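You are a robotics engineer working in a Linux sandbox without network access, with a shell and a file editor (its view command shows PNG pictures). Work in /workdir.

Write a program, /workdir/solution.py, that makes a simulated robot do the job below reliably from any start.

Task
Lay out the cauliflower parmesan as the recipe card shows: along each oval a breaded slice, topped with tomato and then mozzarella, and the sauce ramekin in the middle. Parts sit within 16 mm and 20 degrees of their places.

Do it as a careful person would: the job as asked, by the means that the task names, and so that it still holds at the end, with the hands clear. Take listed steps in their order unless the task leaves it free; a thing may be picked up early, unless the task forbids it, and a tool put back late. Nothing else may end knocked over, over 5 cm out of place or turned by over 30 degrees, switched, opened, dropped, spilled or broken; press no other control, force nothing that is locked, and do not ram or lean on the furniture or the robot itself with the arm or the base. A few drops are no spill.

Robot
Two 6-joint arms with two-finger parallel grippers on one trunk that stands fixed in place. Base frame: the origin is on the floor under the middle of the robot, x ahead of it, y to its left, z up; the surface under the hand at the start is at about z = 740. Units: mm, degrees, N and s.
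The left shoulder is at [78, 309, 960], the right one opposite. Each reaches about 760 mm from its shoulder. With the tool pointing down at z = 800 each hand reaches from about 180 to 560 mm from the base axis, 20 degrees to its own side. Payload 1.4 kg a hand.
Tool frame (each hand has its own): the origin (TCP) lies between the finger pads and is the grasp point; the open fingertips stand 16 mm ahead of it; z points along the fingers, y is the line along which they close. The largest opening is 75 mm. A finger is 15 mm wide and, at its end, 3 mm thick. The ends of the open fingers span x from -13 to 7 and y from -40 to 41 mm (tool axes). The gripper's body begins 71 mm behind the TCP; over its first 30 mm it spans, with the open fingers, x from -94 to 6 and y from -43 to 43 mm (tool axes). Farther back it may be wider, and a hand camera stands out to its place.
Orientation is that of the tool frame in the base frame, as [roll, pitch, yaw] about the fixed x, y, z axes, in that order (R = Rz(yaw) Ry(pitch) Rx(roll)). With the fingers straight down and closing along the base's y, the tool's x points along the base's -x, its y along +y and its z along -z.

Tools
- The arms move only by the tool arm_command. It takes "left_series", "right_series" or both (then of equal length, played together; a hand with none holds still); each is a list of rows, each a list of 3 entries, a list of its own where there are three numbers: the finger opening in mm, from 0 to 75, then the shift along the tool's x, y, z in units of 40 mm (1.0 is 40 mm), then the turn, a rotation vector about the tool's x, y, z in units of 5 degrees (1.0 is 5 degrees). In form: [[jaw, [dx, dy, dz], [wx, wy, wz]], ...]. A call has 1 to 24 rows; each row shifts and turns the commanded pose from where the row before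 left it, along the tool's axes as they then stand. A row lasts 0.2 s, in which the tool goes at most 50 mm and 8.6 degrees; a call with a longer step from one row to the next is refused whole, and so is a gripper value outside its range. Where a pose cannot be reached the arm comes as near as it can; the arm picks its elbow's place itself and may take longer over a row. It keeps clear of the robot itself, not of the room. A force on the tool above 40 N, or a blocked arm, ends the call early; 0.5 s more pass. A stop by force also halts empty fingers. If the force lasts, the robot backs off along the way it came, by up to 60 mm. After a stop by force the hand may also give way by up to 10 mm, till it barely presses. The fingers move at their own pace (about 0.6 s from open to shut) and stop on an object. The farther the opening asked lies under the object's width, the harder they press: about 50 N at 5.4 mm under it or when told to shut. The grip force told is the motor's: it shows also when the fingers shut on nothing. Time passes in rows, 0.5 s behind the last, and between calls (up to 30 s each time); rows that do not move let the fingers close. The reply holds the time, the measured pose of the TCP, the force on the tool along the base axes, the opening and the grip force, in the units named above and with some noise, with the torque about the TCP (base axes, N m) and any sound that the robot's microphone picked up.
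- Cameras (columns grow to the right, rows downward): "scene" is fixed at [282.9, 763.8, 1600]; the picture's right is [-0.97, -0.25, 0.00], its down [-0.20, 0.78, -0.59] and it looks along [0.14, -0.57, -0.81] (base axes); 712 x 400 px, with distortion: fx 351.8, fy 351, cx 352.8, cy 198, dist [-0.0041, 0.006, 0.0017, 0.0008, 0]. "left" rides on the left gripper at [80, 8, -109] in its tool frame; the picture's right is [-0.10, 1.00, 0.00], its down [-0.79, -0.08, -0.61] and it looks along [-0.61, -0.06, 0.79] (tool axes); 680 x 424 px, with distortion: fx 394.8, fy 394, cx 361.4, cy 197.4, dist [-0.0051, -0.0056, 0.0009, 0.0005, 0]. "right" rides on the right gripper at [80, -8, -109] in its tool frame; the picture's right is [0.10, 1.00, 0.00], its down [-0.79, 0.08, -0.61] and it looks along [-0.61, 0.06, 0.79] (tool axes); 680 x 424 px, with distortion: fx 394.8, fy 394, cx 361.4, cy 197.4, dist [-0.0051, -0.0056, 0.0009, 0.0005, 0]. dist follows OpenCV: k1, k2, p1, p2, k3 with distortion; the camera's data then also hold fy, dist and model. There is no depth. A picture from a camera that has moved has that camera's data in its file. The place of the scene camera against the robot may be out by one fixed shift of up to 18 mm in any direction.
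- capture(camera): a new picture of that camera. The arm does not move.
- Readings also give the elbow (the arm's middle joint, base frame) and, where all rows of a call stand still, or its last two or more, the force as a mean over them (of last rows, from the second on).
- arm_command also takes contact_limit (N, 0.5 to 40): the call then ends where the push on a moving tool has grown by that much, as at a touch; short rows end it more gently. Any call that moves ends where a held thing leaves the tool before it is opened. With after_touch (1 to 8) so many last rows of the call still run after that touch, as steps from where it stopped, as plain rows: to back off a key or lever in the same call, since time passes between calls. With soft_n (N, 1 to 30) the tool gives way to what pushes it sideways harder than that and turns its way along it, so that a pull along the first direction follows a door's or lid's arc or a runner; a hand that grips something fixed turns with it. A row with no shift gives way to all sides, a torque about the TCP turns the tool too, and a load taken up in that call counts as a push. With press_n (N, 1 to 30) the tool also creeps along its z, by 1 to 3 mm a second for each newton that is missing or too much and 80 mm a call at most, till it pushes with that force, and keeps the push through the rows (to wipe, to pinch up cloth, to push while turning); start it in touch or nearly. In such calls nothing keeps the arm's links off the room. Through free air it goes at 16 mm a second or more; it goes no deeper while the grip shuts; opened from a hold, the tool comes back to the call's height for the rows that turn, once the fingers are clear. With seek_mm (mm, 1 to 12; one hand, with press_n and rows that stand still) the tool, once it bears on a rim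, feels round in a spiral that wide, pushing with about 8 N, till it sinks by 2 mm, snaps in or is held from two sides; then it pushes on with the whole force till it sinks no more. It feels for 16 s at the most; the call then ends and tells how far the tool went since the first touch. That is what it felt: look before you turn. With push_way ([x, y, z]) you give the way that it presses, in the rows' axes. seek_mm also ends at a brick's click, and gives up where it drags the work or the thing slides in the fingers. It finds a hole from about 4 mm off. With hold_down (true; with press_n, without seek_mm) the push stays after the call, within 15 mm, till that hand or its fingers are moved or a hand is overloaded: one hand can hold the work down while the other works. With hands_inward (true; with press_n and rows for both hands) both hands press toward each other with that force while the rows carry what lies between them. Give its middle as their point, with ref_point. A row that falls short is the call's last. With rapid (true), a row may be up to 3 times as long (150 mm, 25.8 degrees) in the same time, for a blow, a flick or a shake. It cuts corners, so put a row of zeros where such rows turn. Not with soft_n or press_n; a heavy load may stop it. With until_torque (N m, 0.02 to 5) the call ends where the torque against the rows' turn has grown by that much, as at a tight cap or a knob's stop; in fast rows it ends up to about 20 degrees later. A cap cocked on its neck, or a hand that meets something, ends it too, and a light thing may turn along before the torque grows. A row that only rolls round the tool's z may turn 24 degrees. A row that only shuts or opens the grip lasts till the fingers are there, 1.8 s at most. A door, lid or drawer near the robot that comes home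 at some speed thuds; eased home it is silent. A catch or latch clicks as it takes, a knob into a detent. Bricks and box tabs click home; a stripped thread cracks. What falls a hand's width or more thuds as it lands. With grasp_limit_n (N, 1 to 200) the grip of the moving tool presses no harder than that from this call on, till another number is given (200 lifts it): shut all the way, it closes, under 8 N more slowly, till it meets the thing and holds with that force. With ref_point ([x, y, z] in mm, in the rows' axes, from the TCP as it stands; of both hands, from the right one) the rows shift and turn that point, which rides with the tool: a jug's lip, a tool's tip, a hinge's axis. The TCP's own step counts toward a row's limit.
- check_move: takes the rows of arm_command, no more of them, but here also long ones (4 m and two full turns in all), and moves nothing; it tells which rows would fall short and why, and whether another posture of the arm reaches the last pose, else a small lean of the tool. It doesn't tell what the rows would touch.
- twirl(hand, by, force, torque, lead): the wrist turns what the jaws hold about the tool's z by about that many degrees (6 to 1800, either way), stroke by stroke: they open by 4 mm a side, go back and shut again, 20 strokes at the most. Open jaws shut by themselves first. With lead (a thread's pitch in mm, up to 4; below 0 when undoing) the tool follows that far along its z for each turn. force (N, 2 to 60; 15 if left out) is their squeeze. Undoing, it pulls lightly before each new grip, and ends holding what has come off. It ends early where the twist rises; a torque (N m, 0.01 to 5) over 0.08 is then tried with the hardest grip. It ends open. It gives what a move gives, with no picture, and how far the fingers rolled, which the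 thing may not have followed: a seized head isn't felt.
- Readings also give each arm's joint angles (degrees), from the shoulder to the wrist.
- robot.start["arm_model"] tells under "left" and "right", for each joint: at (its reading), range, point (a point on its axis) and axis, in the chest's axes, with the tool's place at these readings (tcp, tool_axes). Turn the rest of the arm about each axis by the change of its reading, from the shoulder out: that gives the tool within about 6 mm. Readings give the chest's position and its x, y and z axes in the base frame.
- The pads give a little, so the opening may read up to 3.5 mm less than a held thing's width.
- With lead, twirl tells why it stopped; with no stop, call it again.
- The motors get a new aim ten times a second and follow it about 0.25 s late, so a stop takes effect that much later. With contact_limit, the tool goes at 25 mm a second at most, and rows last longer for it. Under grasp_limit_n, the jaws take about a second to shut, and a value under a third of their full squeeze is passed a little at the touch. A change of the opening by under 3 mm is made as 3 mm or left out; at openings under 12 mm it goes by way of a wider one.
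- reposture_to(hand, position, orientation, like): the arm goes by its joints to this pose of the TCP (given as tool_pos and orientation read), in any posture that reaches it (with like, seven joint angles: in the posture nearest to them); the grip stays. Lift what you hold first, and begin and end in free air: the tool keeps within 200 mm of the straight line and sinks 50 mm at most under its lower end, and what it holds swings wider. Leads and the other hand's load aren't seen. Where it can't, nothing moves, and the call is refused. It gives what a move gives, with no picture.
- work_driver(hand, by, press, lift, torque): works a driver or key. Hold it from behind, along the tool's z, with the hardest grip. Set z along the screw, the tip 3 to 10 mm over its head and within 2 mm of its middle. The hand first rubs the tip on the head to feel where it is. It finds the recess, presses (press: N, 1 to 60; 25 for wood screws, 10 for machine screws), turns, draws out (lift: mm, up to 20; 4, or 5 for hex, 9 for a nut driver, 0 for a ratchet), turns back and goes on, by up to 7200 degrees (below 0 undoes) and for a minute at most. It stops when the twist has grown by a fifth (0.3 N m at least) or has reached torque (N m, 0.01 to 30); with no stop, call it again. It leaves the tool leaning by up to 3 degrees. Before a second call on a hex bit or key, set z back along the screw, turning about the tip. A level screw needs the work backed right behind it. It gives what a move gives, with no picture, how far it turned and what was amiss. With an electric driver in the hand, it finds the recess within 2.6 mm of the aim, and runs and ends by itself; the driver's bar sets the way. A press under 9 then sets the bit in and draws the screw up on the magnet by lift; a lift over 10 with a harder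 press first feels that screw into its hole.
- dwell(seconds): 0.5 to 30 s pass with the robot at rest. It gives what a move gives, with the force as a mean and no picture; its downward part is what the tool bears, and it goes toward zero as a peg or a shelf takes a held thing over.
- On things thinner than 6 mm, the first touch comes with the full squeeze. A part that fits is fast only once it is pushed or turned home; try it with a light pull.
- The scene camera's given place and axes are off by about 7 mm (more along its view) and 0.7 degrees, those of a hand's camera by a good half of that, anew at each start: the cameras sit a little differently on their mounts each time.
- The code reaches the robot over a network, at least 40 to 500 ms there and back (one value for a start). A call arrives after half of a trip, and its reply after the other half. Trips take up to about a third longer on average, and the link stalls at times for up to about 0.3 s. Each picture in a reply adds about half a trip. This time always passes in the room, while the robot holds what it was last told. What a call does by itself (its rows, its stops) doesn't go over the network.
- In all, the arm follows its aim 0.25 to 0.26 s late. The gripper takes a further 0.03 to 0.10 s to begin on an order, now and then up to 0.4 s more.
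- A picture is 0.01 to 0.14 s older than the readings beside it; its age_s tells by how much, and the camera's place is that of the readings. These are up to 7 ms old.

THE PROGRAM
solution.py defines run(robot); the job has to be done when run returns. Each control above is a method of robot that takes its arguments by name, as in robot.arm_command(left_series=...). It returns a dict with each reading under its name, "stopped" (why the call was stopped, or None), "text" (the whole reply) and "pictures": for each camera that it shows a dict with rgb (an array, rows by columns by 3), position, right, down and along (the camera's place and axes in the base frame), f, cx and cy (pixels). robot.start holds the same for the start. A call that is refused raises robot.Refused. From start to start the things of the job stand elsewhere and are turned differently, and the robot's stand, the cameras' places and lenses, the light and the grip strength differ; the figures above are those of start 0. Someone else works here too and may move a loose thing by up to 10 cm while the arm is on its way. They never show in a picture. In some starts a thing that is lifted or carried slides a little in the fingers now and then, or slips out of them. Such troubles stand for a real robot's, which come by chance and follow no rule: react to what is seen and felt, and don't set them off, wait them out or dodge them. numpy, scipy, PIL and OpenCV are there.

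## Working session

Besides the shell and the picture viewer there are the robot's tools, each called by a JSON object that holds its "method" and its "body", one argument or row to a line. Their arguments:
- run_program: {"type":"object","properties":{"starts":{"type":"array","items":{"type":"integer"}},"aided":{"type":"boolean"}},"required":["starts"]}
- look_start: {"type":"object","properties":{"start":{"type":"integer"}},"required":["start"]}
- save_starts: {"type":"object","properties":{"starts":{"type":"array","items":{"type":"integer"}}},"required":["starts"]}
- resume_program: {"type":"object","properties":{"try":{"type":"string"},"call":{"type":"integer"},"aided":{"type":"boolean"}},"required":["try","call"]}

Start 0 reads:
time_s: 0.0
left_tool_pos: [283.1, 428.3, 1002.0]
left_orientation: [-179.4, -0.9, -179.3]
left_force: [0.3, 0.6, 0.4]
left_ft_torque: [-0.02, 0.0, 0.02]
left_grip_width: 75.1
left_finger_force: 0.0
left_joint angles: [-25.8, 6.4, 0.0, 93.0, 81.7, 89.9, -25.2]
left_elbow: [105.1, 322.0, 1221.9]
right_tool_pos: [333.3, -212.3, 986.5]
right_orientation: [179.3, 0.4, -179.4]
right_force: [-0.5, -0.1, -0.2]
right_ft_torque: [0.05, 0.03, -0.01]
right_grip_width: 75.1
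right_finger_force: 0.0
right_joint angles: [15.3, 12.0, 0.0, 89.8, 77.7, 89.4, 14.6]
right_elbow: [132.0, -280.1, 1218.1]
chest position: [0.2, -0.1, 959.9]
chest axes: [[1.0, 0.0, 0.0], [0.0, 1.0, 0.0], [0.0, 0.0, 1.0]]
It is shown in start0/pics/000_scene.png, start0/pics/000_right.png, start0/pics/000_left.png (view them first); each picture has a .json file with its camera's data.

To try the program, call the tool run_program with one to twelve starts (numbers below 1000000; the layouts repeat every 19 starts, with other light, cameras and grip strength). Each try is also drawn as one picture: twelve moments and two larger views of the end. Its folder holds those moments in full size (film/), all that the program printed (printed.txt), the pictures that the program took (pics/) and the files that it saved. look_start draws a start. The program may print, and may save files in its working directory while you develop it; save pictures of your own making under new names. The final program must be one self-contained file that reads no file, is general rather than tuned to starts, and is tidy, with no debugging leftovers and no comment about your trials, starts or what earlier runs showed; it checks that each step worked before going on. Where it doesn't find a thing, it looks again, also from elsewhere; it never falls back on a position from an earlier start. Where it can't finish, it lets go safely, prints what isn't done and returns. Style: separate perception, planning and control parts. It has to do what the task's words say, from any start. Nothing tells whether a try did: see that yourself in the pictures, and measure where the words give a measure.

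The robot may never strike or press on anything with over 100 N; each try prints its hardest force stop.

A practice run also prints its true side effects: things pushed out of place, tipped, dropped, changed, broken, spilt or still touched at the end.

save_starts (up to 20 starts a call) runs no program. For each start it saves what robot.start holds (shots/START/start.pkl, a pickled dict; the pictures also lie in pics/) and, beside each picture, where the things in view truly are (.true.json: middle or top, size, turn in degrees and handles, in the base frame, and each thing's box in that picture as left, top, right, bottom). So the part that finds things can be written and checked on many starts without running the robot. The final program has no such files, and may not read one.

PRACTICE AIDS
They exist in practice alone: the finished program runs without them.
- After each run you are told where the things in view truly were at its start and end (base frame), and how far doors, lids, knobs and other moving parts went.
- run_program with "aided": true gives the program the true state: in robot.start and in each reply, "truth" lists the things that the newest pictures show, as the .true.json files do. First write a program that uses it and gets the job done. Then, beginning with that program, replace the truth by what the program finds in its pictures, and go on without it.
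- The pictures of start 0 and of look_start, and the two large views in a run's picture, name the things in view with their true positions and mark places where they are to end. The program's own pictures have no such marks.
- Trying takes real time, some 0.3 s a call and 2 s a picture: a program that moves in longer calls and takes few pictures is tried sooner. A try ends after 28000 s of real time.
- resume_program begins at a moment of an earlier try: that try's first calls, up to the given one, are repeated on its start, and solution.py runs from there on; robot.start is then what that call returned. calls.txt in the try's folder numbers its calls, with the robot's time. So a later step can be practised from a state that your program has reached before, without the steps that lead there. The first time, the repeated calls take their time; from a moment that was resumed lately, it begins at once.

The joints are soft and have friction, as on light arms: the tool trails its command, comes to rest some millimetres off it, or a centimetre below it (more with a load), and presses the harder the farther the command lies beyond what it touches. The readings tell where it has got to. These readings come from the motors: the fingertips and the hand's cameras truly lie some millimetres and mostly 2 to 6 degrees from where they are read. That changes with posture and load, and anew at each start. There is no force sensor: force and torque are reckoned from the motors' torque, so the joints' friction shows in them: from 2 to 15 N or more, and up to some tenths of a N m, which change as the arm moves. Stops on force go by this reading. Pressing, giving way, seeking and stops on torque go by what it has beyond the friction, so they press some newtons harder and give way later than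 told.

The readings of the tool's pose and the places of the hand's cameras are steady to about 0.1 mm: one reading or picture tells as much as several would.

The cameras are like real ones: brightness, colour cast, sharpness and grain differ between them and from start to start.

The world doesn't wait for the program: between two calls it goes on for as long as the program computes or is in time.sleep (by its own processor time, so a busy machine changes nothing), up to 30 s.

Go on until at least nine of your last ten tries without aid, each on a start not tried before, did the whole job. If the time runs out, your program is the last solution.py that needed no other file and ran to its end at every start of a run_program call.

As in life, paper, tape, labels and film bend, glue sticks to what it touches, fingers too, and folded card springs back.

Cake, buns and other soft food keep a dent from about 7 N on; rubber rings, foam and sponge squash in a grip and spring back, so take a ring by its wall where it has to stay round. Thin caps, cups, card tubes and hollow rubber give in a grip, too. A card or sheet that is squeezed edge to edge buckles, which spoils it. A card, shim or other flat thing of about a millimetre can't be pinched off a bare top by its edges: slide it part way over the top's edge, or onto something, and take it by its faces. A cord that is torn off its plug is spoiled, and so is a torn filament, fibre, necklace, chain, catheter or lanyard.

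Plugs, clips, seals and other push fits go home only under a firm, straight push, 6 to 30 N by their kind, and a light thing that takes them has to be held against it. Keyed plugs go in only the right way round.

```bash
cd /workdir; ls -laR . | head -50; for f in start0/pics/*.json; do echo $f; cat $f; echo; done; nproc; free -g; python3 -V; pip list 2>/dev/null
```

```text
.:
total 16
drwxr-xr-x  4 agent agent 4096 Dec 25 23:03 .
drwxr-xr-x 22 root  root  4096 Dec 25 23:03 ..
drwxr-xr-x  2 agent agent 4096 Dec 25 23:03 pics
drwxr-xr-x  3 agent agent 4096 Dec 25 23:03 start0

./pics:
total 8
drwxr-xr-x 2 agent agent 4096 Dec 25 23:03 .
drwxr-xr-x 4 agent agent 4096 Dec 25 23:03 ..

./start0:
total 12
drwxr-xr-x 3 agent agent 4096 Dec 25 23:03 .
drwxr-xr-x 4 agent agent 4096 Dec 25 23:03 ..
drwxr-xr-x 2 agent agent 4096 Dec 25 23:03 pics

./start0/pics:
total 1112
drwxr-xr-x 2 agent agent   4096 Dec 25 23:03 .
drwxr-xr-x 3 agent agent   4096 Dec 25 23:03 ..
-rw-r--r-- 1 agent agent    277 Jan  1  1970 000_left.json
-rw-r--r-- 1 agent agent 336195 Jan  1  1970 000_left.png
-rw-r--r-- 1 agent agent    276 Jan  1  1970 000_right.json
-rw-r--r-- 1 agent agent 337158 Jan  1  1970 000_right.png
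-rw-r--r-- 1 agent agent    274 Jan  1  1970 000_scene.json
-rw-r--r-- 1 agent agent 437851 Jan  1  1970 000_scene.png
start0/pics/000_left.json
{"position": [203.9, 436.2, 1112.5], "right": [0.0854, 0.9962, -0.0116], "down": [0.7972, -0.0614, 0.6006], "along": [0.5976, -0.0606, -0.7995], "f": 394.8, "cx": 361.4, "cy": 197.4, "fy": 394.0, "dist": [-0.0051, -0.0056, 0.0009, 0.0005, 0], "model": "radial", "age_s": 0.037}
start0/pics/000_right.json
{"position": [252.7, -221.5, 1095.2], "right": [-0.1091, 0.9939, 0.0108], "down": [0.7814, 0.0791, 0.6191], "along": [0.6144, 0.0759, -0.7853], "f": 394.8, "cx": 361.4, "cy": 197.4, "fy": 394.0, "dist": [-0.0051, -0.0056, 0.0009, 0.0005, 0], "model": "radial", "age_s": 0.046}
start0/pics/000_scene.json
{"position": [282.9, 763.8, 1600.0], "right": [-0.9695, -0.2452, 0.0], "down": [-0.1982, 0.7837, -0.5886], "along": [0.1443, -0.5707, -0.8084], "f": 351.8, "cx": 352.8, "cy": 198.0, "fy": 351.0, "dist": [-0.0041, 0.006, 0.0017, 0.0008, 0], "model": "radial", "age_s": 0.057}
2
               total        used        free      shared  buff/cache   available
Mem:               3           0           3           0           0           3
Swap:              0           0           0
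Python 3.13.15
```

View /workdir/start0/pics/000_scene.png

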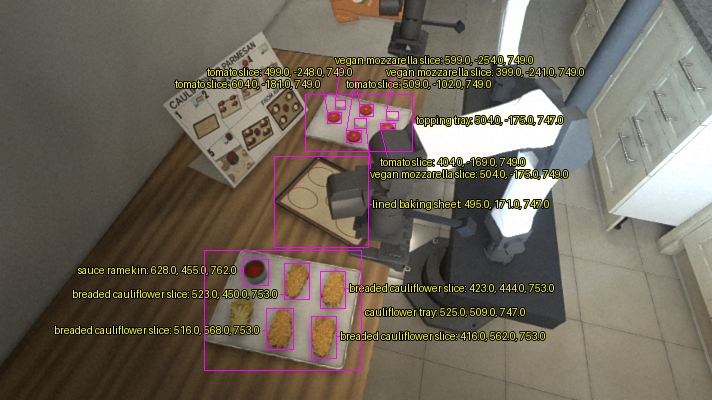

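View /workdir/start0/pics/000_right.png

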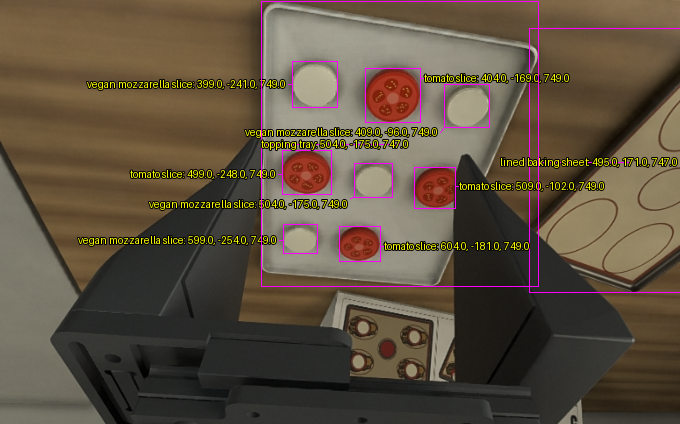

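View /workdir/start0/pics/000_left.png

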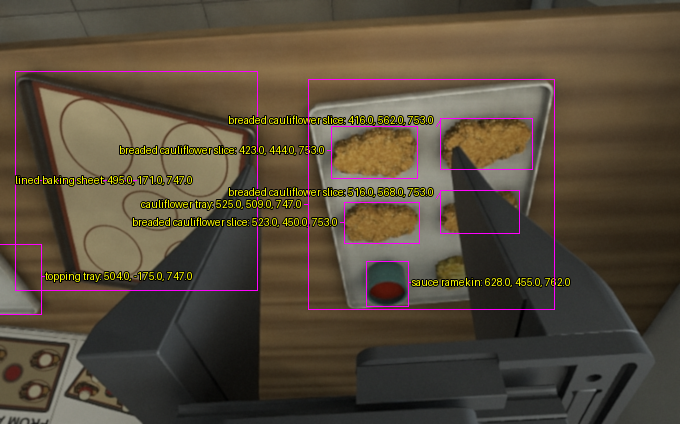

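{"method": "save_starts", "body": {
  "starts": [0,1,2,3,4,5,6,7,8,9,10,11,12,13,14,15,16,17,18]
}}

```text
shots/0: start.pkl, pics/000_scene.true.json, pics/000_right.true.json, pics/000_left.true.json
shots/1: start.pkl, pics/000_scene.true.json, pics/000_right.true.json, pics/000_left.true.json
shots/2: start.pkl, pics/000_scene.true.json, pics/000_right.true.json, pics/000_left.true.json
shots/3: start.pkl, pics/000_scene.true.json, pics/000_right.true.json, pics/000_left.true.json
shots/4: start.pkl, pics/000_scene.true.json, pics/000_right.true.json, pics/000_left.true.json
shots/5: start.pkl, pics/000_scene.true.json, pics/000_right.true.json, pics/000_left.true.json
shots/6: start.pkl, pics/000_scene.true.json, pics/000_right.true.json, pics/000_left.true.json
shots/7: start.pkl, pics/000_scene.true.json, pics/000_right.true.json, pics/000_left.true.json
shots/8: start.pkl, pics/000_scene.true.json, pics/000_right.true.json, pics/000_left.true.json
shots/9: start.pkl, pics/000_scene.true.json, pics/000_right.true.json, pics/000_left.true.json
shots/10: start.pkl, pics/000_scene.true.json, pics/000_right.true.json, pics/000_left.true.json
shots/11: start.pkl, pics/000_scene.true.json, pics/000_right.true.json, pics/000_left.true.json
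shots/12: start.pkl, pics/000_scene.true.json, pics/000_right.true.json, pics/000_left.true.json
shots/13: start.pkl, pics/000_scene.true.json, pics/000_right.true.json, pics/000_left.true.json
shots/14: start.pkl, pics/000_scene.true.json, pics/000_right.true.json, pics/000_left.true.json
shots/15: start.pkl, pics/000_scene.true.json, pics/000_right.true.json, pics/000_left.true.json
shots/16: start.pkl, pics/000_scene.true.json, pics/000_right.true.json, pics/000_left.true.json
shots/17: start.pkl, pics/000_scene.true.json, pics/000_right.true.json, pics/000_left.true.json
shots/18: start.pkl, pics/000_scene.true.json, pics/000_right.true.json, pics/000_left.true.json
```

{"method": "look_start", "body": {
  "start": 1
}}

```text
time_s: 0.0
left_tool_pos: [289.2, 413.5, 999.5]
left_orientation: [-179.4, -1.6, -179.3]
left_force: [0.5, 0.4, -0.7]
left_ft_torque: [-0.01, 0.04, -0.01]
left_grip_width: 75.0
left_finger_force: 0.0
left_joint angles: [-22.7, 6.8, 0.0, 93.2, 81.6, 90.0, -22.0]
left_elbow: [107.0, 320.0, 1221.8]
right_tool_pos: [344.1, -195.1, 952.9]
right_orientation: [179.7, 0.5, -179.4]
right_force: [0.2, -0.9, -0.4]
right_ft_torque: [0.02, 0.01, -0.04]
right_grip_width: 75.0
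right_finger_force: 0.0
right_joint angles: [17.7, 15.5, 0.0, 92.9, 71.0, 89.8, 17.1]
right_elbow: [145.9, -272.1, 1214.1]
chest position: [-0.1, -0.1, 960.0]
chest axes: [[1.0, 0.0, 0.0], [0.0, 1.0, 0.0], [0.0, 0.0, 1.0]]
pictures: runs/002_start1/pics/000_scene.png, runs/002_start1/pics/000_right.png, runs/002_start1/pics/000_left.png
```

```bash
cd /workdir; ls -R shots/0 runs; cat shots/0/pics/000_scene.true.json; echo; cat shots/0/pics/000_left.true.json; python3 -c "
import pickle
d=pickle.load(open('shots/0/start.pkl','rb'))
for k,v in d.items():
    if k=='pictures':
        for c,p in v.items(): print(c,{a:(b if a!='rgb' else b.shape) for a,b in p.items()})
    else: print(k,repr(v))
"; python3 -c "import cv2,scipy,numpy,PIL;print(cv2.__version__,scipy.__version__,numpy.__version__,PIL.__version__)"; python3 -c "import matplotlib"; python3 -c "import torch"; python3 -c "import sklearn"
```

```text
runs:
002_start1

runs/002_start1:
pics

runs/002_start1/pics:
000_left.json
000_left.png
000_right.json
000_right.png
000_scene.json
000_scene.png

shots/0:
pics
start.pkl

shots/0/pics:
000_left.json
000_left.png
000_left.true.json
000_right.json
000_right.png
000_right.true.json
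000_scene.json
000_scene.png
000_scene.true.json
{"time_s": 0.0, "things": [{"name": "lined baking sheet", "centre": [495.0, 171.0, 747.0], "size": [304.0, 224.0, 14.0], "yaw": -19.0, "tilt": 0, "foot_top_z": [740.0, 754.0], "box": [274, 156, 368, 247]}, {"name": "breaded cauliflower slice", "centre": [416.0, 562.0, 753.0], "size": [92.0, 58.0, 18.0], "yaw": -83.0, "tilt": 0, "foot_top_z": [744.0, 762.0], "box": [311, 316, 336, 358]}, {"name": "tomato slice", "centre": [404.0, -169.0, 749.0], "size": [52.0, 52.0, 11.0], "yaw": -94.0, "tilt": 0, "foot_top_z": [744.0, 755.0], "box": [380, 123, 395, 129]}, {"name": "vegan mozzarella slice", "centre": [409.0, -96.0, 749.0], "size": [41.0, 41.0, 11.0], "yaw": -94.0, "tilt": 0, "foot_top_z": [744.0, 755.0]}, {"name": "breaded cauliflower slice", "centre": [423.0, 444.0, 753.0], "size": [92.0, 58.0, 18.0], "yaw": 90.0, "tilt": 0, "foot_top_z": [744.0, 762.0], "box": [320, 271, 345, 308]}, {"name": "tomato slice", "centre": [509.0, -102.0, 749.0], "size": [52.0, 52.0, 11.0], "yaw": -44.0, "tilt": 0, "foot_top_z": [744.0, 755.0], "box": [346, 130, 361, 142]}, {"name": "vegan mozzarella slice", "centre": [399.0, -241.0, 749.0], "size": [41.0, 41.0, 11.0], "yaw": -94.0, "tilt": 0, "foot_top_z": [744.0, 755.0], "box": [386, 111, 398, 120]}, {"name": "breaded cauliflower slice", "centre": [516.0, 568.0, 753.0], "size": [92.0, 58.0, 18.0], "yaw": 97.0, "tilt": 0, "foot_top_z": [744.0, 762.0], "box": [266, 308, 293, 349]}, {"name": "tomato slice", "centre": [499.0, -248.0, 749.0], "size": [52.0, 52.0, 11.0], "yaw": 6.0, "tilt": 0, "foot_top_z": [744.0, 755.0], "box": [359, 104, 373, 116]}, {"name": "vegan mozzarella slice", "centre": [504.0, -175.0, 749.0], "size": [41.0, 41.0, 11.0], "yaw": -94.0, "tilt": 0, "foot_top_z": [744.0, 755.0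], "box": [354, 118, 366, 128]}, {"name": "breaded cauliflower slice", "centre": [523.0, 450.0, 753.0], "size": [92.0, 58.0, 18.0], "yaw": -90.0, "tilt": 0, "foot_top_z": [744.0, 762.0], "box": [284, 263, 309, 299]}, {"name": "tomato slice", "centre": [604.0, -181.0, 749.0], "size": [52.0, 52.0, 11.0], "yaw": 56.0, "tilt": 0, "foot_top_z": [744.0, 755.0], "box": [327, 112, 341, 123]}, {"name": "vegan mozzarella slice", "centre": [599.0, -254.0, 749.0], "size": [41.0, 41.0, 11.0], "yaw": -94.0, "tilt": 0, "foot_top_z": [744.0, 755.0], "box": [335, 100, 345, 109]}, {"name": "sauce ramekin", "centre": [628.0, 455.0, 762.0], "size": [56.0, 56.0, 36.0], "yaw": -87.0, "tilt": 0, "foot_top_z": [744.0, 780.0], "box": [243, 259, 268, 285]}, {"name": "topping tray", "centre": [504.0, -175.0, 747.0], "size": [240.0, 330.0, 14.0], "yaw": -94.0, "tilt": 0, "foot_top_z": [740.0, 754.0], "box": [305, 94, 412, 151]}, {"name": "cauliflower tray", "centre": [525.0, 509.0, 747.0], "size": [240.0, 330.0, 14.0], "yaw": -87.0, "tilt": 0, "foot_top_z": [740.0, 754.0], "box": [204, 250, 361, 370]}]}
{"time_s": 0.0, "things": [{"name": "lined baking sheet", "centre": [495.0, 171.0, 747.0], "size": [304.0, 224.0, 14.0], "yaw": -19.0, "tilt": 0, "foot_top_z": [740.0, 754.0], "box": [15, 71, 257, 290]}, {"name": "breaded cauliflower slice", "centre": [416.0, 562.0, 753.0], "size": [92.0, 58.0, 18.0], "yaw": -83.0, "tilt": 0, "foot_top_z": [744.0, 762.0], "box": [440, 118, 532, 169]}, {"name": "tomato slice", "centre": [404.0, -169.0, 749.0], "size": [52.0, 52.0, 11.0], "yaw": -94.0, "tilt": 0, "foot_top_z": [744.0, 755.0]}, {"name": "vegan mozzarella slice", "centre": [409.0, -96.0, 749.0], "size": [41.0, 41.0, 11.0], "yaw": -94.0, "tilt": 0, "foot_top_z": [744.0, 755.0]}, {"name": "breaded cauliflower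 slice", "centre": [423.0, 444.0, 753.0], "size": [92.0, 58.0, 18.0], "yaw": 90.0, "tilt": 0, "foot_top_z": [744.0, 762.0], "box": [331, 126, 417, 178]}, {"name": "tomato slice", "centre": [509.0, -102.0, 749.0], "size": [52.0, 52.0, 11.0], "yaw": -44.0, "tilt": 0, "foot_top_z": [744.0, 755.0]}, {"name": "vegan mozzarella slice", "centre": [399.0, -241.0, 749.0], "size": [41.0, 41.0, 11.0], "yaw": -94.0, "tilt": 0, "foot_top_z": [744.0, 755.0]}, {"name": "breaded cauliflower slice", "centre": [516.0, 568.0, 753.0], "size": [92.0, 58.0, 18.0], "yaw": 97.0, "tilt": 0, "foot_top_z": [744.0, 762.0], "box": [440, 190, 519, 233]}, {"name": "tomato slice", "centre": [499.0, -248.0, 749.0], "size": [52.0, 52.0, 11.0], "yaw": 6.0, "tilt": 0, "foot_top_z": [744.0, 755.0]}, {"name": "vegan mozzarella slice", "centre": [504.0, -175.0, 749.0], "size": [41.0, 41.0, 11.0], "yaw": -94.0, "tilt": 0, "foot_top_z": [744.0, 755.0]}, {"name": "breaded cauliflower slice", "centre": [523.0, 450.0, 753.0], "size": [92.0, 58.0, 18.0], "yaw": -90.0, "tilt": 0, "foot_top_z": [744.0, 762.0], "box": [344, 202, 419, 243]}, {"name": "tomato slice", "centre": [604.0, -181.0, 749.0], "size": [52.0, 52.0, 11.0], "yaw": 56.0, "tilt": 0, "foot_top_z": [744.0, 755.0]}, {"name": "vegan mozzarella slice", "centre": [599.0, -254.0, 749.0], "size": [41.0, 41.0, 11.0], "yaw": -94.0, "tilt": 0, "foot_top_z": [744.0, 755.0]}, {"name": "sauce ramekin", "centre": [628.0, 455.0, 762.0], "size": [56.0, 56.0, 36.0], "yaw": -87.0, "tilt": 0, "foot_top_z": [744.0, 780.0], "box": [366, 261, 408, 306]}, {"name": "topping tray", "centre": [504.0, -175.0, 747.0], "size": [240.0, 330.0, 14.0], "yaw": -94.0, "tilt": 0, "foot_top_z": [740.0, 754.0], "box": [-7, 244, 41, 314]}, {"name": "cauliflower tray", "centre": [525.0, 509.0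, 747.0], "size": [240.0, 330.0, 14.0], "yaw": -87.0, "tilt": 0, "foot_top_z": [740.0, 754.0], "box": [308, 79, 554, 309]}]}stopped None
text 'time_s: 0.0\nleft_tool_pos: [283.1, 428.3, 1002.0]\nleft_orientation: [-179.4, -0.9, -179.3]\nleft_force: [0.3, 0.6, 0.4]\nleft_ft_torque: [-0.02, 0.0, 0.02]\nleft_grip_width: 75.1\nleft_finger_force: 0.0\nleft_joint angles: [-25.8, 6.4, 0.0, 93.0, 81.7, 89.9, -25.2]\nleft_elbow: [105.1, 322.0, 1221.9]\nright_tool_pos: [333.3, -212.3, 986.5]\nright_orientation: [179.3, 0.4, -179.4]\nright_force: [-0.5, -0.1, -0.2]\nright_ft_torque: [0.05, 0.03, -0.01]\nright_grip_width: 75.1\nright_finger_force: 0.0\nright_joint angles: [15.3, 12.0, 0.0, 89.8, 77.7, 89.4, 14.6]\nright_elbow: [132.0, -280.1, 1218.1]\nchest position: [0.2, -0.1, 959.9]\nchest axes: [[1.0, 0.0, 0.0], [0.0, 1.0, 0.0], [0.0, 0.0, 1.0]]'
time_s 0.0
left_tool_pos [283.1, 428.3, 1002.0]
left_orientation [-179.4, -0.9, -179.3]
left_force [0.3, 0.6, 0.4]
left_ft_torque [-0.02, 0.0, 0.02]
left_grip_width 75.1
left_finger_force 0.0
left_joint angles [-25.8, 6.4, 0.0, 93.0, 81.7, 89.9, -25.2]
left_elbow [105.1, 322.0, 1221.9]
right_tool_pos [333.3, -212.3, 986.5]
right_orientation [179.3, 0.4, -179.4]
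right_force [-0.5, -0.1, -0.2]
right_ft_torque [0.05, 0.03, -0.01]
right_grip_width 75.1
right_finger_force 0.0
right_joint angles [15.3, 12.0, 0.0, 89.8, 77.7, 89.4, 14.6]
right_elbow [132.0, -280.1, 1218.1]
chest position [0.2, -0.1, 959.9]
chest axes [[1.0, 0.0, 0.0], [0.0, 1.0, 0.0], [0.0, 0.0, 1.0]]
scene {'position': array([ 282.9,  763.8, 1600. ]), 'right': array([-0.9695, -0.2452,  0.    ]), 'down': array([-0.1982,  0.7837, -0.5886]), 'along': array([ 0.1443, -0.5707, -0.8084]), 'f': 351.8, 'cx': 352.8, 'cy': 198.0, 'fy': 351.0, 'dist': array([-0.0041,  0.006 ,  0.0017,  0.0008,  0.    ]), 'model': 'radial', 'age_s': 0.057, 'rgb': (400, 712, 3)}
right {'position': array([ 252.7, -221.5, 1095.2]), 'right': array([-0.1091,  0.9939,  0.0108]), 'down': array([0.7814, 0.0791, 0.6191]), 'along': array([ 0.6144,  0.0759, -0.7853]), 'f': 394.8, 'cx': 361.4, 'cy': 197.4, 'fy': 394.0, 'dist': array([-0.0051, -0.0056,  0.0009,  0.0005,  0.    ]), 'model': 'radial', 'age_s': 0.046, 'rgb': (424, 680, 3)}
left {'position': array([ 203.9,  436.2, 1112.5]), 'right': array([ 0.0854,  0.9962, -0.0116]), 'down': array([ 0.7972, -0.0614,  0.6006]), 'along': array([ 0.5976, -0.0606, -0.7995]), 'f': 394.8, 'cx': 361.4, 'cy': 197.4, 'fy': 394.0, 'dist': array([-0.0051, -0.0056,  0.0009,  0.0005,  0.    ]), 'model': 'radial', 'age_s': 0.037, 'rgb': (424, 680, 3)}
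arm_model {'left': {'at': [-25.84, 6.42, 0.0, 93.0, 81.68, 89.88, -25.17], 'range': [[-148.0, 173.0], [-88.0, 118.0], [0.0, 0.0], [2.0, 175.0], [-88.0, 88.0], [2.0, 178.0], [-118.0, 118.0]], 'point': [[60.0, 300.0, -40.9], [78.0, 308.7, 0.0], [78.0, 308.7, 0.0], [104.6, 321.6, 262.3], [330.9, 431.2, 281.5], [365.2, 447.8, 206.7], [329.1, 430.2, 172.2]], 'axis': [[0.0, 0.0, -1.0], [-0.4358, 0.9001, 0.0], [0.0, 0.0, 0.0], [-0.4358, 0.9001, 0.0], [-0.4358, 0.9001, 0.0], [0.8999, 0.4357, -0.0191], [0.0163, 0.0103, 0.9998]], 'slides': [False, False, False, False, False, False, False], 'tcp': [283.0, 428.3, 41.9], 'tool_axes': [[-0.9998, -0.0116, 0.0164], [-0.0117, 0.9999, -0.0101], [-0.0163, -0.0103, -0.9998]]}, 'right': {'at': [15.27, 11.97, 0.0, 89.75, 77.71, 89.44, 14.64], 'range': [[-148.0, 173.0], [-88.0, 118.0], [0.0, 0.0], [2.0, 175.0], [-88.0, 88.0], [2.0, 178.0], [-118.0, 118.0]], 'point': [[60.0, -300.0, -40.9], [79.3, -294.7, 0.0], [79.3, -294.7, 0.0], [132.1, -280.3, 258.3], [375.3, -213.9, 267.2], [414.1, -203.3, 193.6], [376.3, -213.3, 157.9]], 'axis': [[0.0, 0.0, 1.0], [-0.2634, 0.9647, 0.0], [0.0, 0.0, 0.0], [-0.2634, 0.9647, 0.0], [-0.2634, 0.9647, 0.0], [-0.9646, -0.2634, -0.0098], [0.0068, 0.012, -0.9999]], 'slides': [False, False, False, False, False, False, False], 'tcp': [333.2, -212.2, 26.6], 'tool_axes': [[-0.9999, -0.011, -0.007], [-0.011, 0.9999, 0.0119], [0.0068, 0.012, -0.9999]]}}
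4.12.0 1.16.1 2.3.5 12.3.0Traceback (most recent call last):
  File "<string>", line 1, in <module>
    import matplotlib
ModuleNotFoundError: No module named 'matplotlib'
Traceback (most recent call last):
  File "<string>", line 1, in <module>
    import torch
ModuleNotFoundError: No module named 'torch'
Traceback (most recent call last):
  File "<string>", line 1, in <module>
    import sklearn
ModuleNotFoundError: No module named 'sklearn'
```

```bash
cd /workdir; mkdir -p tmp; cat > tools_view.py <<'E'
import cv2,numpy as np,sys
def montage(files,cols,out,scale=1):
    ims=[cv2.imread(f) if isinstance(f,str) else f for f in files]
    h=max(i.shape[0] for i in ims); w=max(i.shape[1] for i in ims)
    rows=(len(ims)+cols-1)//cols
    M=np.zeros((rows*h,cols*w,3),np.uint8)
    for k,i in enumerate(ims):
        M[k//cols*h:k//cols*h+i.shape[0],k%cols*w:k%cols*w+i.shape[1]]=i
    if scale!=1: M=cv2.resize(M,None,fx=scale,fy=scale,interpolation=cv2.INTER_AREA if scale<1 else cv2.INTER_CUBIC)
    cv2.imwrite(out,M)
E
python3 -c "
from tools_view import *
montage([f'shots/{s}/pics/000_scene.png' for s in range(0,9)],3,'tmp/m1.png')
montage([f'shots/{s}/pics/000_scene.png' for s in range(9,19)],3,'tmp/m2.png')
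"
python3 -c "
import json,pickle
for s in range(19):
    t=json.load(open(f'shots/{s}/pics/000_scene.true.json'))['things']
    d=pickle.load(open(f'shots/{s}/start.pkl','rb'))
    print(s,d['left_tool_pos'],d['right_tool_pos'],d['pictures']['scene']['position'],len(t))
    for x in t:
        if 'tray' in x['name'] or 'sheet' in x['name'] or 'ramek' in x['name']: print('   ',x['name'],x['centre'],x['size'],x['yaw'])
    print('   ',[(x['centre'][:2],x['yaw']) for x in t if 'breaded' in x['name']], set((x['name'][:3],tuple(x['size'])) for x in t if 'slice' in x['name']))
"
```

```text
0 [283.1, 428.3, 1002.0] [333.3, -212.3, 986.5] [ 282.9  763.8 1600. ] 16
    lined baking sheet [495.0, 171.0, 747.0] [304.0, 224.0, 14.0] -19.0
    sauce ramekin [628.0, 455.0, 762.0] [56.0, 56.0, 36.0] -87.0
    topping tray [504.0, -175.0, 747.0] [240.0, 330.0, 14.0] -94.0
    cauliflower tray [525.0, 509.0, 747.0] [240.0, 330.0, 14.0] -87.0
    [([416.0, 562.0], -83.0), ([423.0, 444.0], 90.0), ([516.0, 568.0], 97.0), ([523.0, 450.0], -90.0)] {('tom', (52.0, 52.0, 11.0)), ('veg', (41.0, 41.0, 11.0)), ('bre', (92.0, 58.0, 18.0))}
1 [289.2, 413.5, 999.5] [344.1, -195.1, 952.9] [-177.6  766.7 1926.6] 16
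    lined baking sheet [330.0, 150.0, 747.0] [304.0, 224.0, 14.0] -6.0
    sauce ramekin [493.0, 358.0, 762.0] [56.0, 56.0, 36.0] -90.0
    topping tray [347.0, -160.0, 747.0] [240.0, 330.0, 14.0] -88.0
    cauliflower tray [393.0, 418.0, 747.0] [240.0, 330.0, 14.0] -90.0
    [([288.0, 478.0], -86.0), ([288.0, 360.0], 87.0), ([388.0, 477.0], 94.0), ([387.0, 359.0], -93.0)] {('tom', (52.0, 52.0, 11.0)), ('veg', (41.0, 41.0, 11.0)), ('bre', (92.0, 58.0, 18.0))}
2 [254.7, 470.9, 1005.7] [314.5, -108.6, 952.2] [  -9.3 -764.  2262.6] 16
    lined baking sheet [491.0, 279.0, 747.0] [304.0, 224.0, 14.0] -107.0
    sauce ramekin [628.0, 545.0, 762.0] [56.0, 56.0, 36.0] -92.0
    topping tray [492.0, -83.0, 747.0] [240.0, 330.0, 14.0] -86.0
    cauliflower tray [530.0, 608.0, 747.0] [240.0, 330.0, 14.0] -92.0
    [([426.0, 670.0], -88.0), ([423.0, 552.0], 85.0), ([526.0, 667.0], 92.0), ([523.0, 550.0], -95.0)] {('tom', (52.0, 52.0, 11.0)), ('veg', (41.0, 41.0, 11.0)), ('bre', (92.0, 58.0, 18.0))}
3 [304.8, 383.1, 972.4] [273.3, -288.5, 1008.7] [-384.5 -872.1 2139.6] 16
    lined baking sheet [436.0, 87.0, 747.0] [304.0, 224.0, 14.0] -96.0
    sauce ramekin [554.0, 335.0, 762.0] [56.0, 56.0, 36.0] -97.0
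    cauliflower tray [463.0, 407.0, 747.0] [240.0, 330.0, 14.0] -97.0
    topping tray [440.0, -262.0, 747.0] [240.0, 330.0, 14.0] -89.0
    [([366.0, 479.0], -93.0), ([351.0, 362.0], 80.0), ([466.0, 467.0], 87.0), ([450.0, 350.0], -100.0)] {('tom', (52.0, 52.0, 11.0)), ('veg', (41.0, 41.0, 11.0)), ('bre', (92.0, 58.0, 18.0))}
4 [303.6, 388.8, 981.7] [307.0, -248.6, 1023.2] [-271.2 -871.8 2112.1] 16
    lined baking sheet [483.0, 92.0, 747.0] [304.0, 224.0, 14.0] -79.0
    sauce ramekin [585.0, 363.0, 762.0] [56.0, 56.0, 36.0] -91.0
    cauliflower tray [486.0, 425.0, 747.0] [240.0, 330.0, 14.0] -91.0
    topping tray [435.0, -253.0, 747.0] [240.0, 330.0, 14.0] -92.0
    [([382.0, 486.0], -87.0), ([380.0, 368.0], 86.0), ([482.0, 484.0], 93.0), ([480.0, 366.0], -94.0)] {('tom', (52.0, 52.0, 11.0)), ('veg', (41.0, 41.0, 11.0)), ('bre', (92.0, 58.0, 18.0))}
5 [269.0, 453.2, 950.7] [255.7, -469.8, 1013.1] [-738.5  847.5 2008.3] 16
    lined baking sheet [391.0, 205.0, 747.0] [304.0, 224.0, 14.0] 172.0
    sauce ramekin [532.0, 434.0, 762.0] [56.0, 56.0, 36.0] -88.0
    cauliflower tray [430.0, 491.0, 747.0] [240.0, 330.0, 14.0] -88.0
    [([323.0, 547.0], -84.0), ([327.0, 430.0], 89.0), ([424.0, 550.0], 96.0), ([427.0, 432.0], -91.0), ([528.0, 546.0], -80.0)] {('tom', (52.0, 52.0, 11.0)), ('unb', (88.0, 55.0, 16.0)), ('veg', (41.0, 41.0, 11.0)), ('bre', (92.0, 58.0, 18.0))}
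6 [333.3, 513.0, 955.9] [354.1, -173.1, 953.9] [-338.3  753.6 1814. ] 16
    lined baking sheet [489.0, 193.0, 747.0] [304.0, 224.0, 14.0] -165.0
    sauce ramekin [601.0, 475.0, 762.0] [56.0, 56.0, 36.0] -90.0
    topping tray [493.0, -107.0, 747.0] [240.0, 330.0, 14.0] -94.0
    cauliflower tray [500.0, 534.0, 747.0] [240.0, 330.0, 14.0] -90.0
    [([395.0, 592.0], -86.0), ([396.0, 474.0], 87.0), ([495.0, 593.0], 94.0), ([496.0, 475.0], -93.0)] {('tom', (52.0, 52.0, 11.0)), ('veg', (41.0, 41.0, 11.0)), ('bre', (92.0, 58.0, 18.0))}
7 [322.6, 529.4, 957.2] [304.6, -135.6, 953.5] [-491.4  850.4 2239.9] 16
    lined baking sheet [500.0, 233.0, 747.0] [304.0, 224.0, 14.0] -1.0
    sauce ramekin [590.0, 536.0, 762.0] [56.0, 56.0, 36.0] -88.0
    cauliflower tray [488.0, 592.0, 747.0] [240.0, 330.0, 14.0] -88.0
    topping tray [489.0, -87.0, 747.0] [240.0, 330.0, 14.0] -88.0
    [([380.0, 647.0], -84.0), ([385.0, 529.0], 89.0), ([481.0, 651.0], 96.0), ([485.0, 533.0], -91.0)] {('tom', (52.0, 52.0, 11.0)), ('veg', (41.0, 41.0, 11.0)), ('bre', (92.0, 58.0, 18.0))}
8 [369.9, 225.0, 951.9] [315.9, -103.3, 952.3] [ 483.3 -618.  1396.3] 16
    lined baking sheet [490.0, 264.0, 747.0] [304.0, 224.0, 14.0] -91.0
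    sauce ramekin [580.0, 498.0, 762.0] [56.0, 56.0, 36.0] -91.0
    topping tray [495.0, -47.0, 747.0] [240.0, 330.0, 14.0] -93.0
    cauliflower tray [480.0, 559.0, 747.0] [240.0, 330.0, 14.0] -91.0
    [([376.0, 619.0], -87.0), ([375.0, 501.0], 86.0), ([476.0, 618.0], 93.0), ([475.0, 500.0], -94.0)] {('tom', (52.0, 52.0, 11.0)), ('veg', (41.0, 41.0, 11.0)), ('bre', (92.0, 58.0, 18.0))}
9 [354.4, 479.4, 955.0] [354.9, -173.7, 953.9] [-168.9 -860.7 2175.6] 16
    lined baking sheet [453.0, 140.0, 747.0] [304.0, 224.0, 14.0] -7.0
    sauce ramekin [536.0, 392.0, 762.0] [56.0, 56.0, 36.0] -96.0
    topping tray [437.0, -151.0, 747.0] [240.0, 330.0, 14.0] -89.0
    cauliflower tray [443.0, 463.0, 747.0] [240.0, 330.0, 14.0] -96.0
    [([346.0, 533.0], -92.0), ([333.0, 416.0], 81.0), ([445.0, 522.0], 88.0), ([432.0, 405.0], -99.0)] {('tom', (52.0, 52.0, 11.0)), ('veg', (41.0, 41.0, 11.0)), ('bre', (92.0, 58.0, 18.0))}
10 [378.6, 443.3, 948.8] [329.8, -217.0, 1001.6] [  28.8 -812.  1836.8] 16
    lined baking sheet [338.0, 144.0, 747.0] [304.0, 224.0, 14.0] -96.0
    sauce ramekin [474.0, 393.0, 762.0] [56.0, 56.0, 36.0] -93.0
    cauliflower tray [377.0, 458.0, 747.0] [240.0, 330.0, 14.0] -93.0
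    [([274.0, 521.0], -89.0), ([269.0, 404.0], 84.0), ([374.0, 517.0], 91.0), ([369.0, 399.0], -96.0), ([478.0, 505.0], -85.0)] {('tom', (52.0, 52.0, 11.0)), ('unb', (88.0, 55.0, 16.0)), ('veg', (41.0, 41.0, 11.0)), ('bre', (92.0, 58.0, 18.0))}
11 [273.5, 446.8, 1015.9] [335.1, -212.5, 984.0] [-236.  -252.9 1469.8] 16
    lined baking sheet [398.0, 208.0, 747.0] [304.0, 224.0, 14.0] -95.0
    sauce ramekin [517.0, 449.0, 762.0] [56.0, 56.0, 36.0] -92.0
    topping tray [387.0, -124.0, 747.0] [240.0, 330.0, 14.0] -88.0
    cauliflower tray [419.0, 513.0, 747.0] [240.0, 330.0, 14.0] -92.0
    [([316.0, 576.0], -88.0), ([312.0, 458.0], 85.0), ([417.0, 572.0], 92.0), ([412.0, 454.0], -95.0)] {('tom', (52.0, 52.0, 11.0)), ('veg', (41.0, 41.0, 11.0)), ('bre', (92.0, 58.0, 18.0))}
12 [278.9, 435.8, 978.0] [302.8, -140.2, 1016.0] [ 282.  -642.6 1432.3] 16
    lined baking sheet [419.0, 174.0, 747.0] [304.0, 224.0, 14.0] -103.0
    sauce ramekin [501.0, 443.0, 762.0] [56.0, 56.0, 36.0] -96.0
    cauliflower tray [408.0, 513.0, 747.0] [240.0, 330.0, 14.0] -96.0
    topping tray [385.0, -139.0, 747.0] [240.0, 330.0, 14.0] -90.0
    [([310.0, 584.0], -92.0), ([297.0, 466.0], 81.0), ([410.0, 573.0], 88.0), ([396.0, 455.0], -99.0)] {('tom', (52.0, 52.0, 11.0)), ('veg', (41.0, 41.0, 11.0)), ('bre', (92.0, 58.0, 18.0))}
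13 [286.8, 414.7, 951.2] [309.0, -247.1, 1000.1] [-388.6 -811.5 2020.7] 16
    lined baking sheet [508.0, 123.0, 747.0] [304.0, 224.0, 14.0] -78.0
    sauce ramekin [590.0, 390.0, 762.0] [56.0, 56.0, 36.0] -96.0
    cauliflower tray [496.0, 460.0, 747.0] [240.0, 330.0, 14.0] -96.0
    topping tray [489.0, -196.0, 747.0] [240.0, 330.0, 14.0] -89.0
    [([397.0, 529.0], -92.0), ([386.0, 411.0], 81.0), ([497.0, 519.0], 88.0), ([485.0, 402.0], -99.0)] {('tom', (52.0, 52.0, 11.0)), ('veg', (41.0, 41.0, 11.0)), ('bre', (92.0, 58.0, 18.0))}
14 [332.6, 516.1, 953.7] [259.1, -465.9, 1013.0] [-176.7  874.2 1893.5] 16
    lined baking sheet [489.0, 231.0, 747.0] [304.0, 224.0, 14.0] -83.0
    sauce ramekin [542.0, 485.0, 762.0] [56.0, 56.0, 36.0] -92.0
    cauliflower tray [444.0, 549.0, 747.0] [240.0, 330.0, 14.0] -92.0
    [([342.0, 612.0], -88.0), ([337.0, 494.0], 85.0), ([442.0, 608.0], 92.0), ([437.0, 490.0], -95.0), ([546.0, 597.0], -84.0)] {('tom', (52.0, 52.0, 11.0)), ('unb', (88.0, 55.0, 16.0)), ('veg', (41.0, 41.0, 11.0)), ('bre', (92.0, 58.0, 18.0))}
15 [300.2, 390.4, 970.7] [284.6, -275.7, 951.1] [  -48.1 -1121.   2061.7] 16
    lined baking sheet [403.0, 109.0, 747.0] [304.0, 224.0, 14.0] -88.0
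    sauce ramekin [460.0, 406.0, 762.0] [56.0, 56.0, 36.0] -80.0
    topping tray [336.0, -209.0, 747.0] [240.0, 330.0, 14.0] -90.0
    cauliflower tray [351.0, 448.0, 747.0] [240.0, 330.0, 14.0] -80.0
    [([237.0, 487.0], -76.0), ([258.0, 371.0], 97.0), ([336.0, 505.0], 104.0), ([356.0, 389.0], -83.0)] {('tom', (52.0, 52.0, 11.0)), ('veg', (41.0, 41.0, 11.0)), ('bre', (92.0, 58.0, 18.0))}
16 [277.6, 434.8, 978.4] [339.7, -203.4, 973.1] [-283.8 -851.2 2105.2] 16
    lined baking sheet [528.0, 164.0, 747.0] [304.0, 224.0, 14.0] -80.0
    sauce ramekin [581.0, 449.0, 762.0] [56.0, 56.0, 36.0] -92.0
    topping tray [498.0, -156.0, 747.0] [240.0, 330.0, 14.0] -89.0
    cauliflower tray [483.0, 512.0, 747.0] [240.0, 330.0, 14.0] -92.0
    [([379.0, 574.0], -88.0), ([376.0, 456.0], 85.0), ([479.0, 571.0], 92.0), ([476.0, 453.0], -95.0)] {('tom', (52.0, 52.0, 11.0)), ('veg', (41.0, 41.0, 11.0)), ('bre', (92.0, 58.0, 18.0))}
17 [297.1, 395.9, 951.5] [373.0, -314.3, 951.7] [-116.6  680.  1974.6] 16
    lined baking sheet [430.0, 114.0, 747.0] [304.0, 224.0, 14.0] -84.0
    sauce ramekin [593.0, 425.0, 762.0] [56.0, 56.0, 36.0] -76.0
    topping tray [435.0, -230.0, 747.0] [240.0, 330.0, 14.0] -91.0
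    cauliflower tray [481.0, 458.0, 747.0] [240.0, 330.0, 14.0] -76.0
    [([365.0, 490.0], -72.0), ([394.0, 376.0], 101.0), ([462.0, 514.0], 108.0), ([491.0, 400.0], -79.0)] {('tom', (52.0, 52.0, 11.0)), ('veg', (41.0, 41.0, 11.0)), ('bre', (92.0, 58.0, 18.0))}
18 [297.1, 401.1, 950.9] [309.1, -246.9, 1003.2] [-288.8 -827.6 2158.8] 16
    lined baking sheet [478.0, 105.0, 747.0] [304.0, 224.0, 14.0] -92.0
    sauce ramekin [546.0, 358.0, 762.0] [56.0, 56.0, 36.0] -102.0
    cauliflower tray [460.0, 436.0, 747.0] [240.0, 330.0, 14.0] -102.0
    topping tray [441.0, -215.0, 747.0] [240.0, 330.0, 14.0] -89.0
    [([369.0, 515.0], -98.0), ([345.0, 400.0], 75.0), ([467.0, 495.0], 82.0), ([443.0, 380.0], -105.0)] {('tom', (52.0, 52.0, 11.0)), ('veg', (41.0, 41.0, 11.0)), ('bre', (92.0, 58.0, 18.0))}
```

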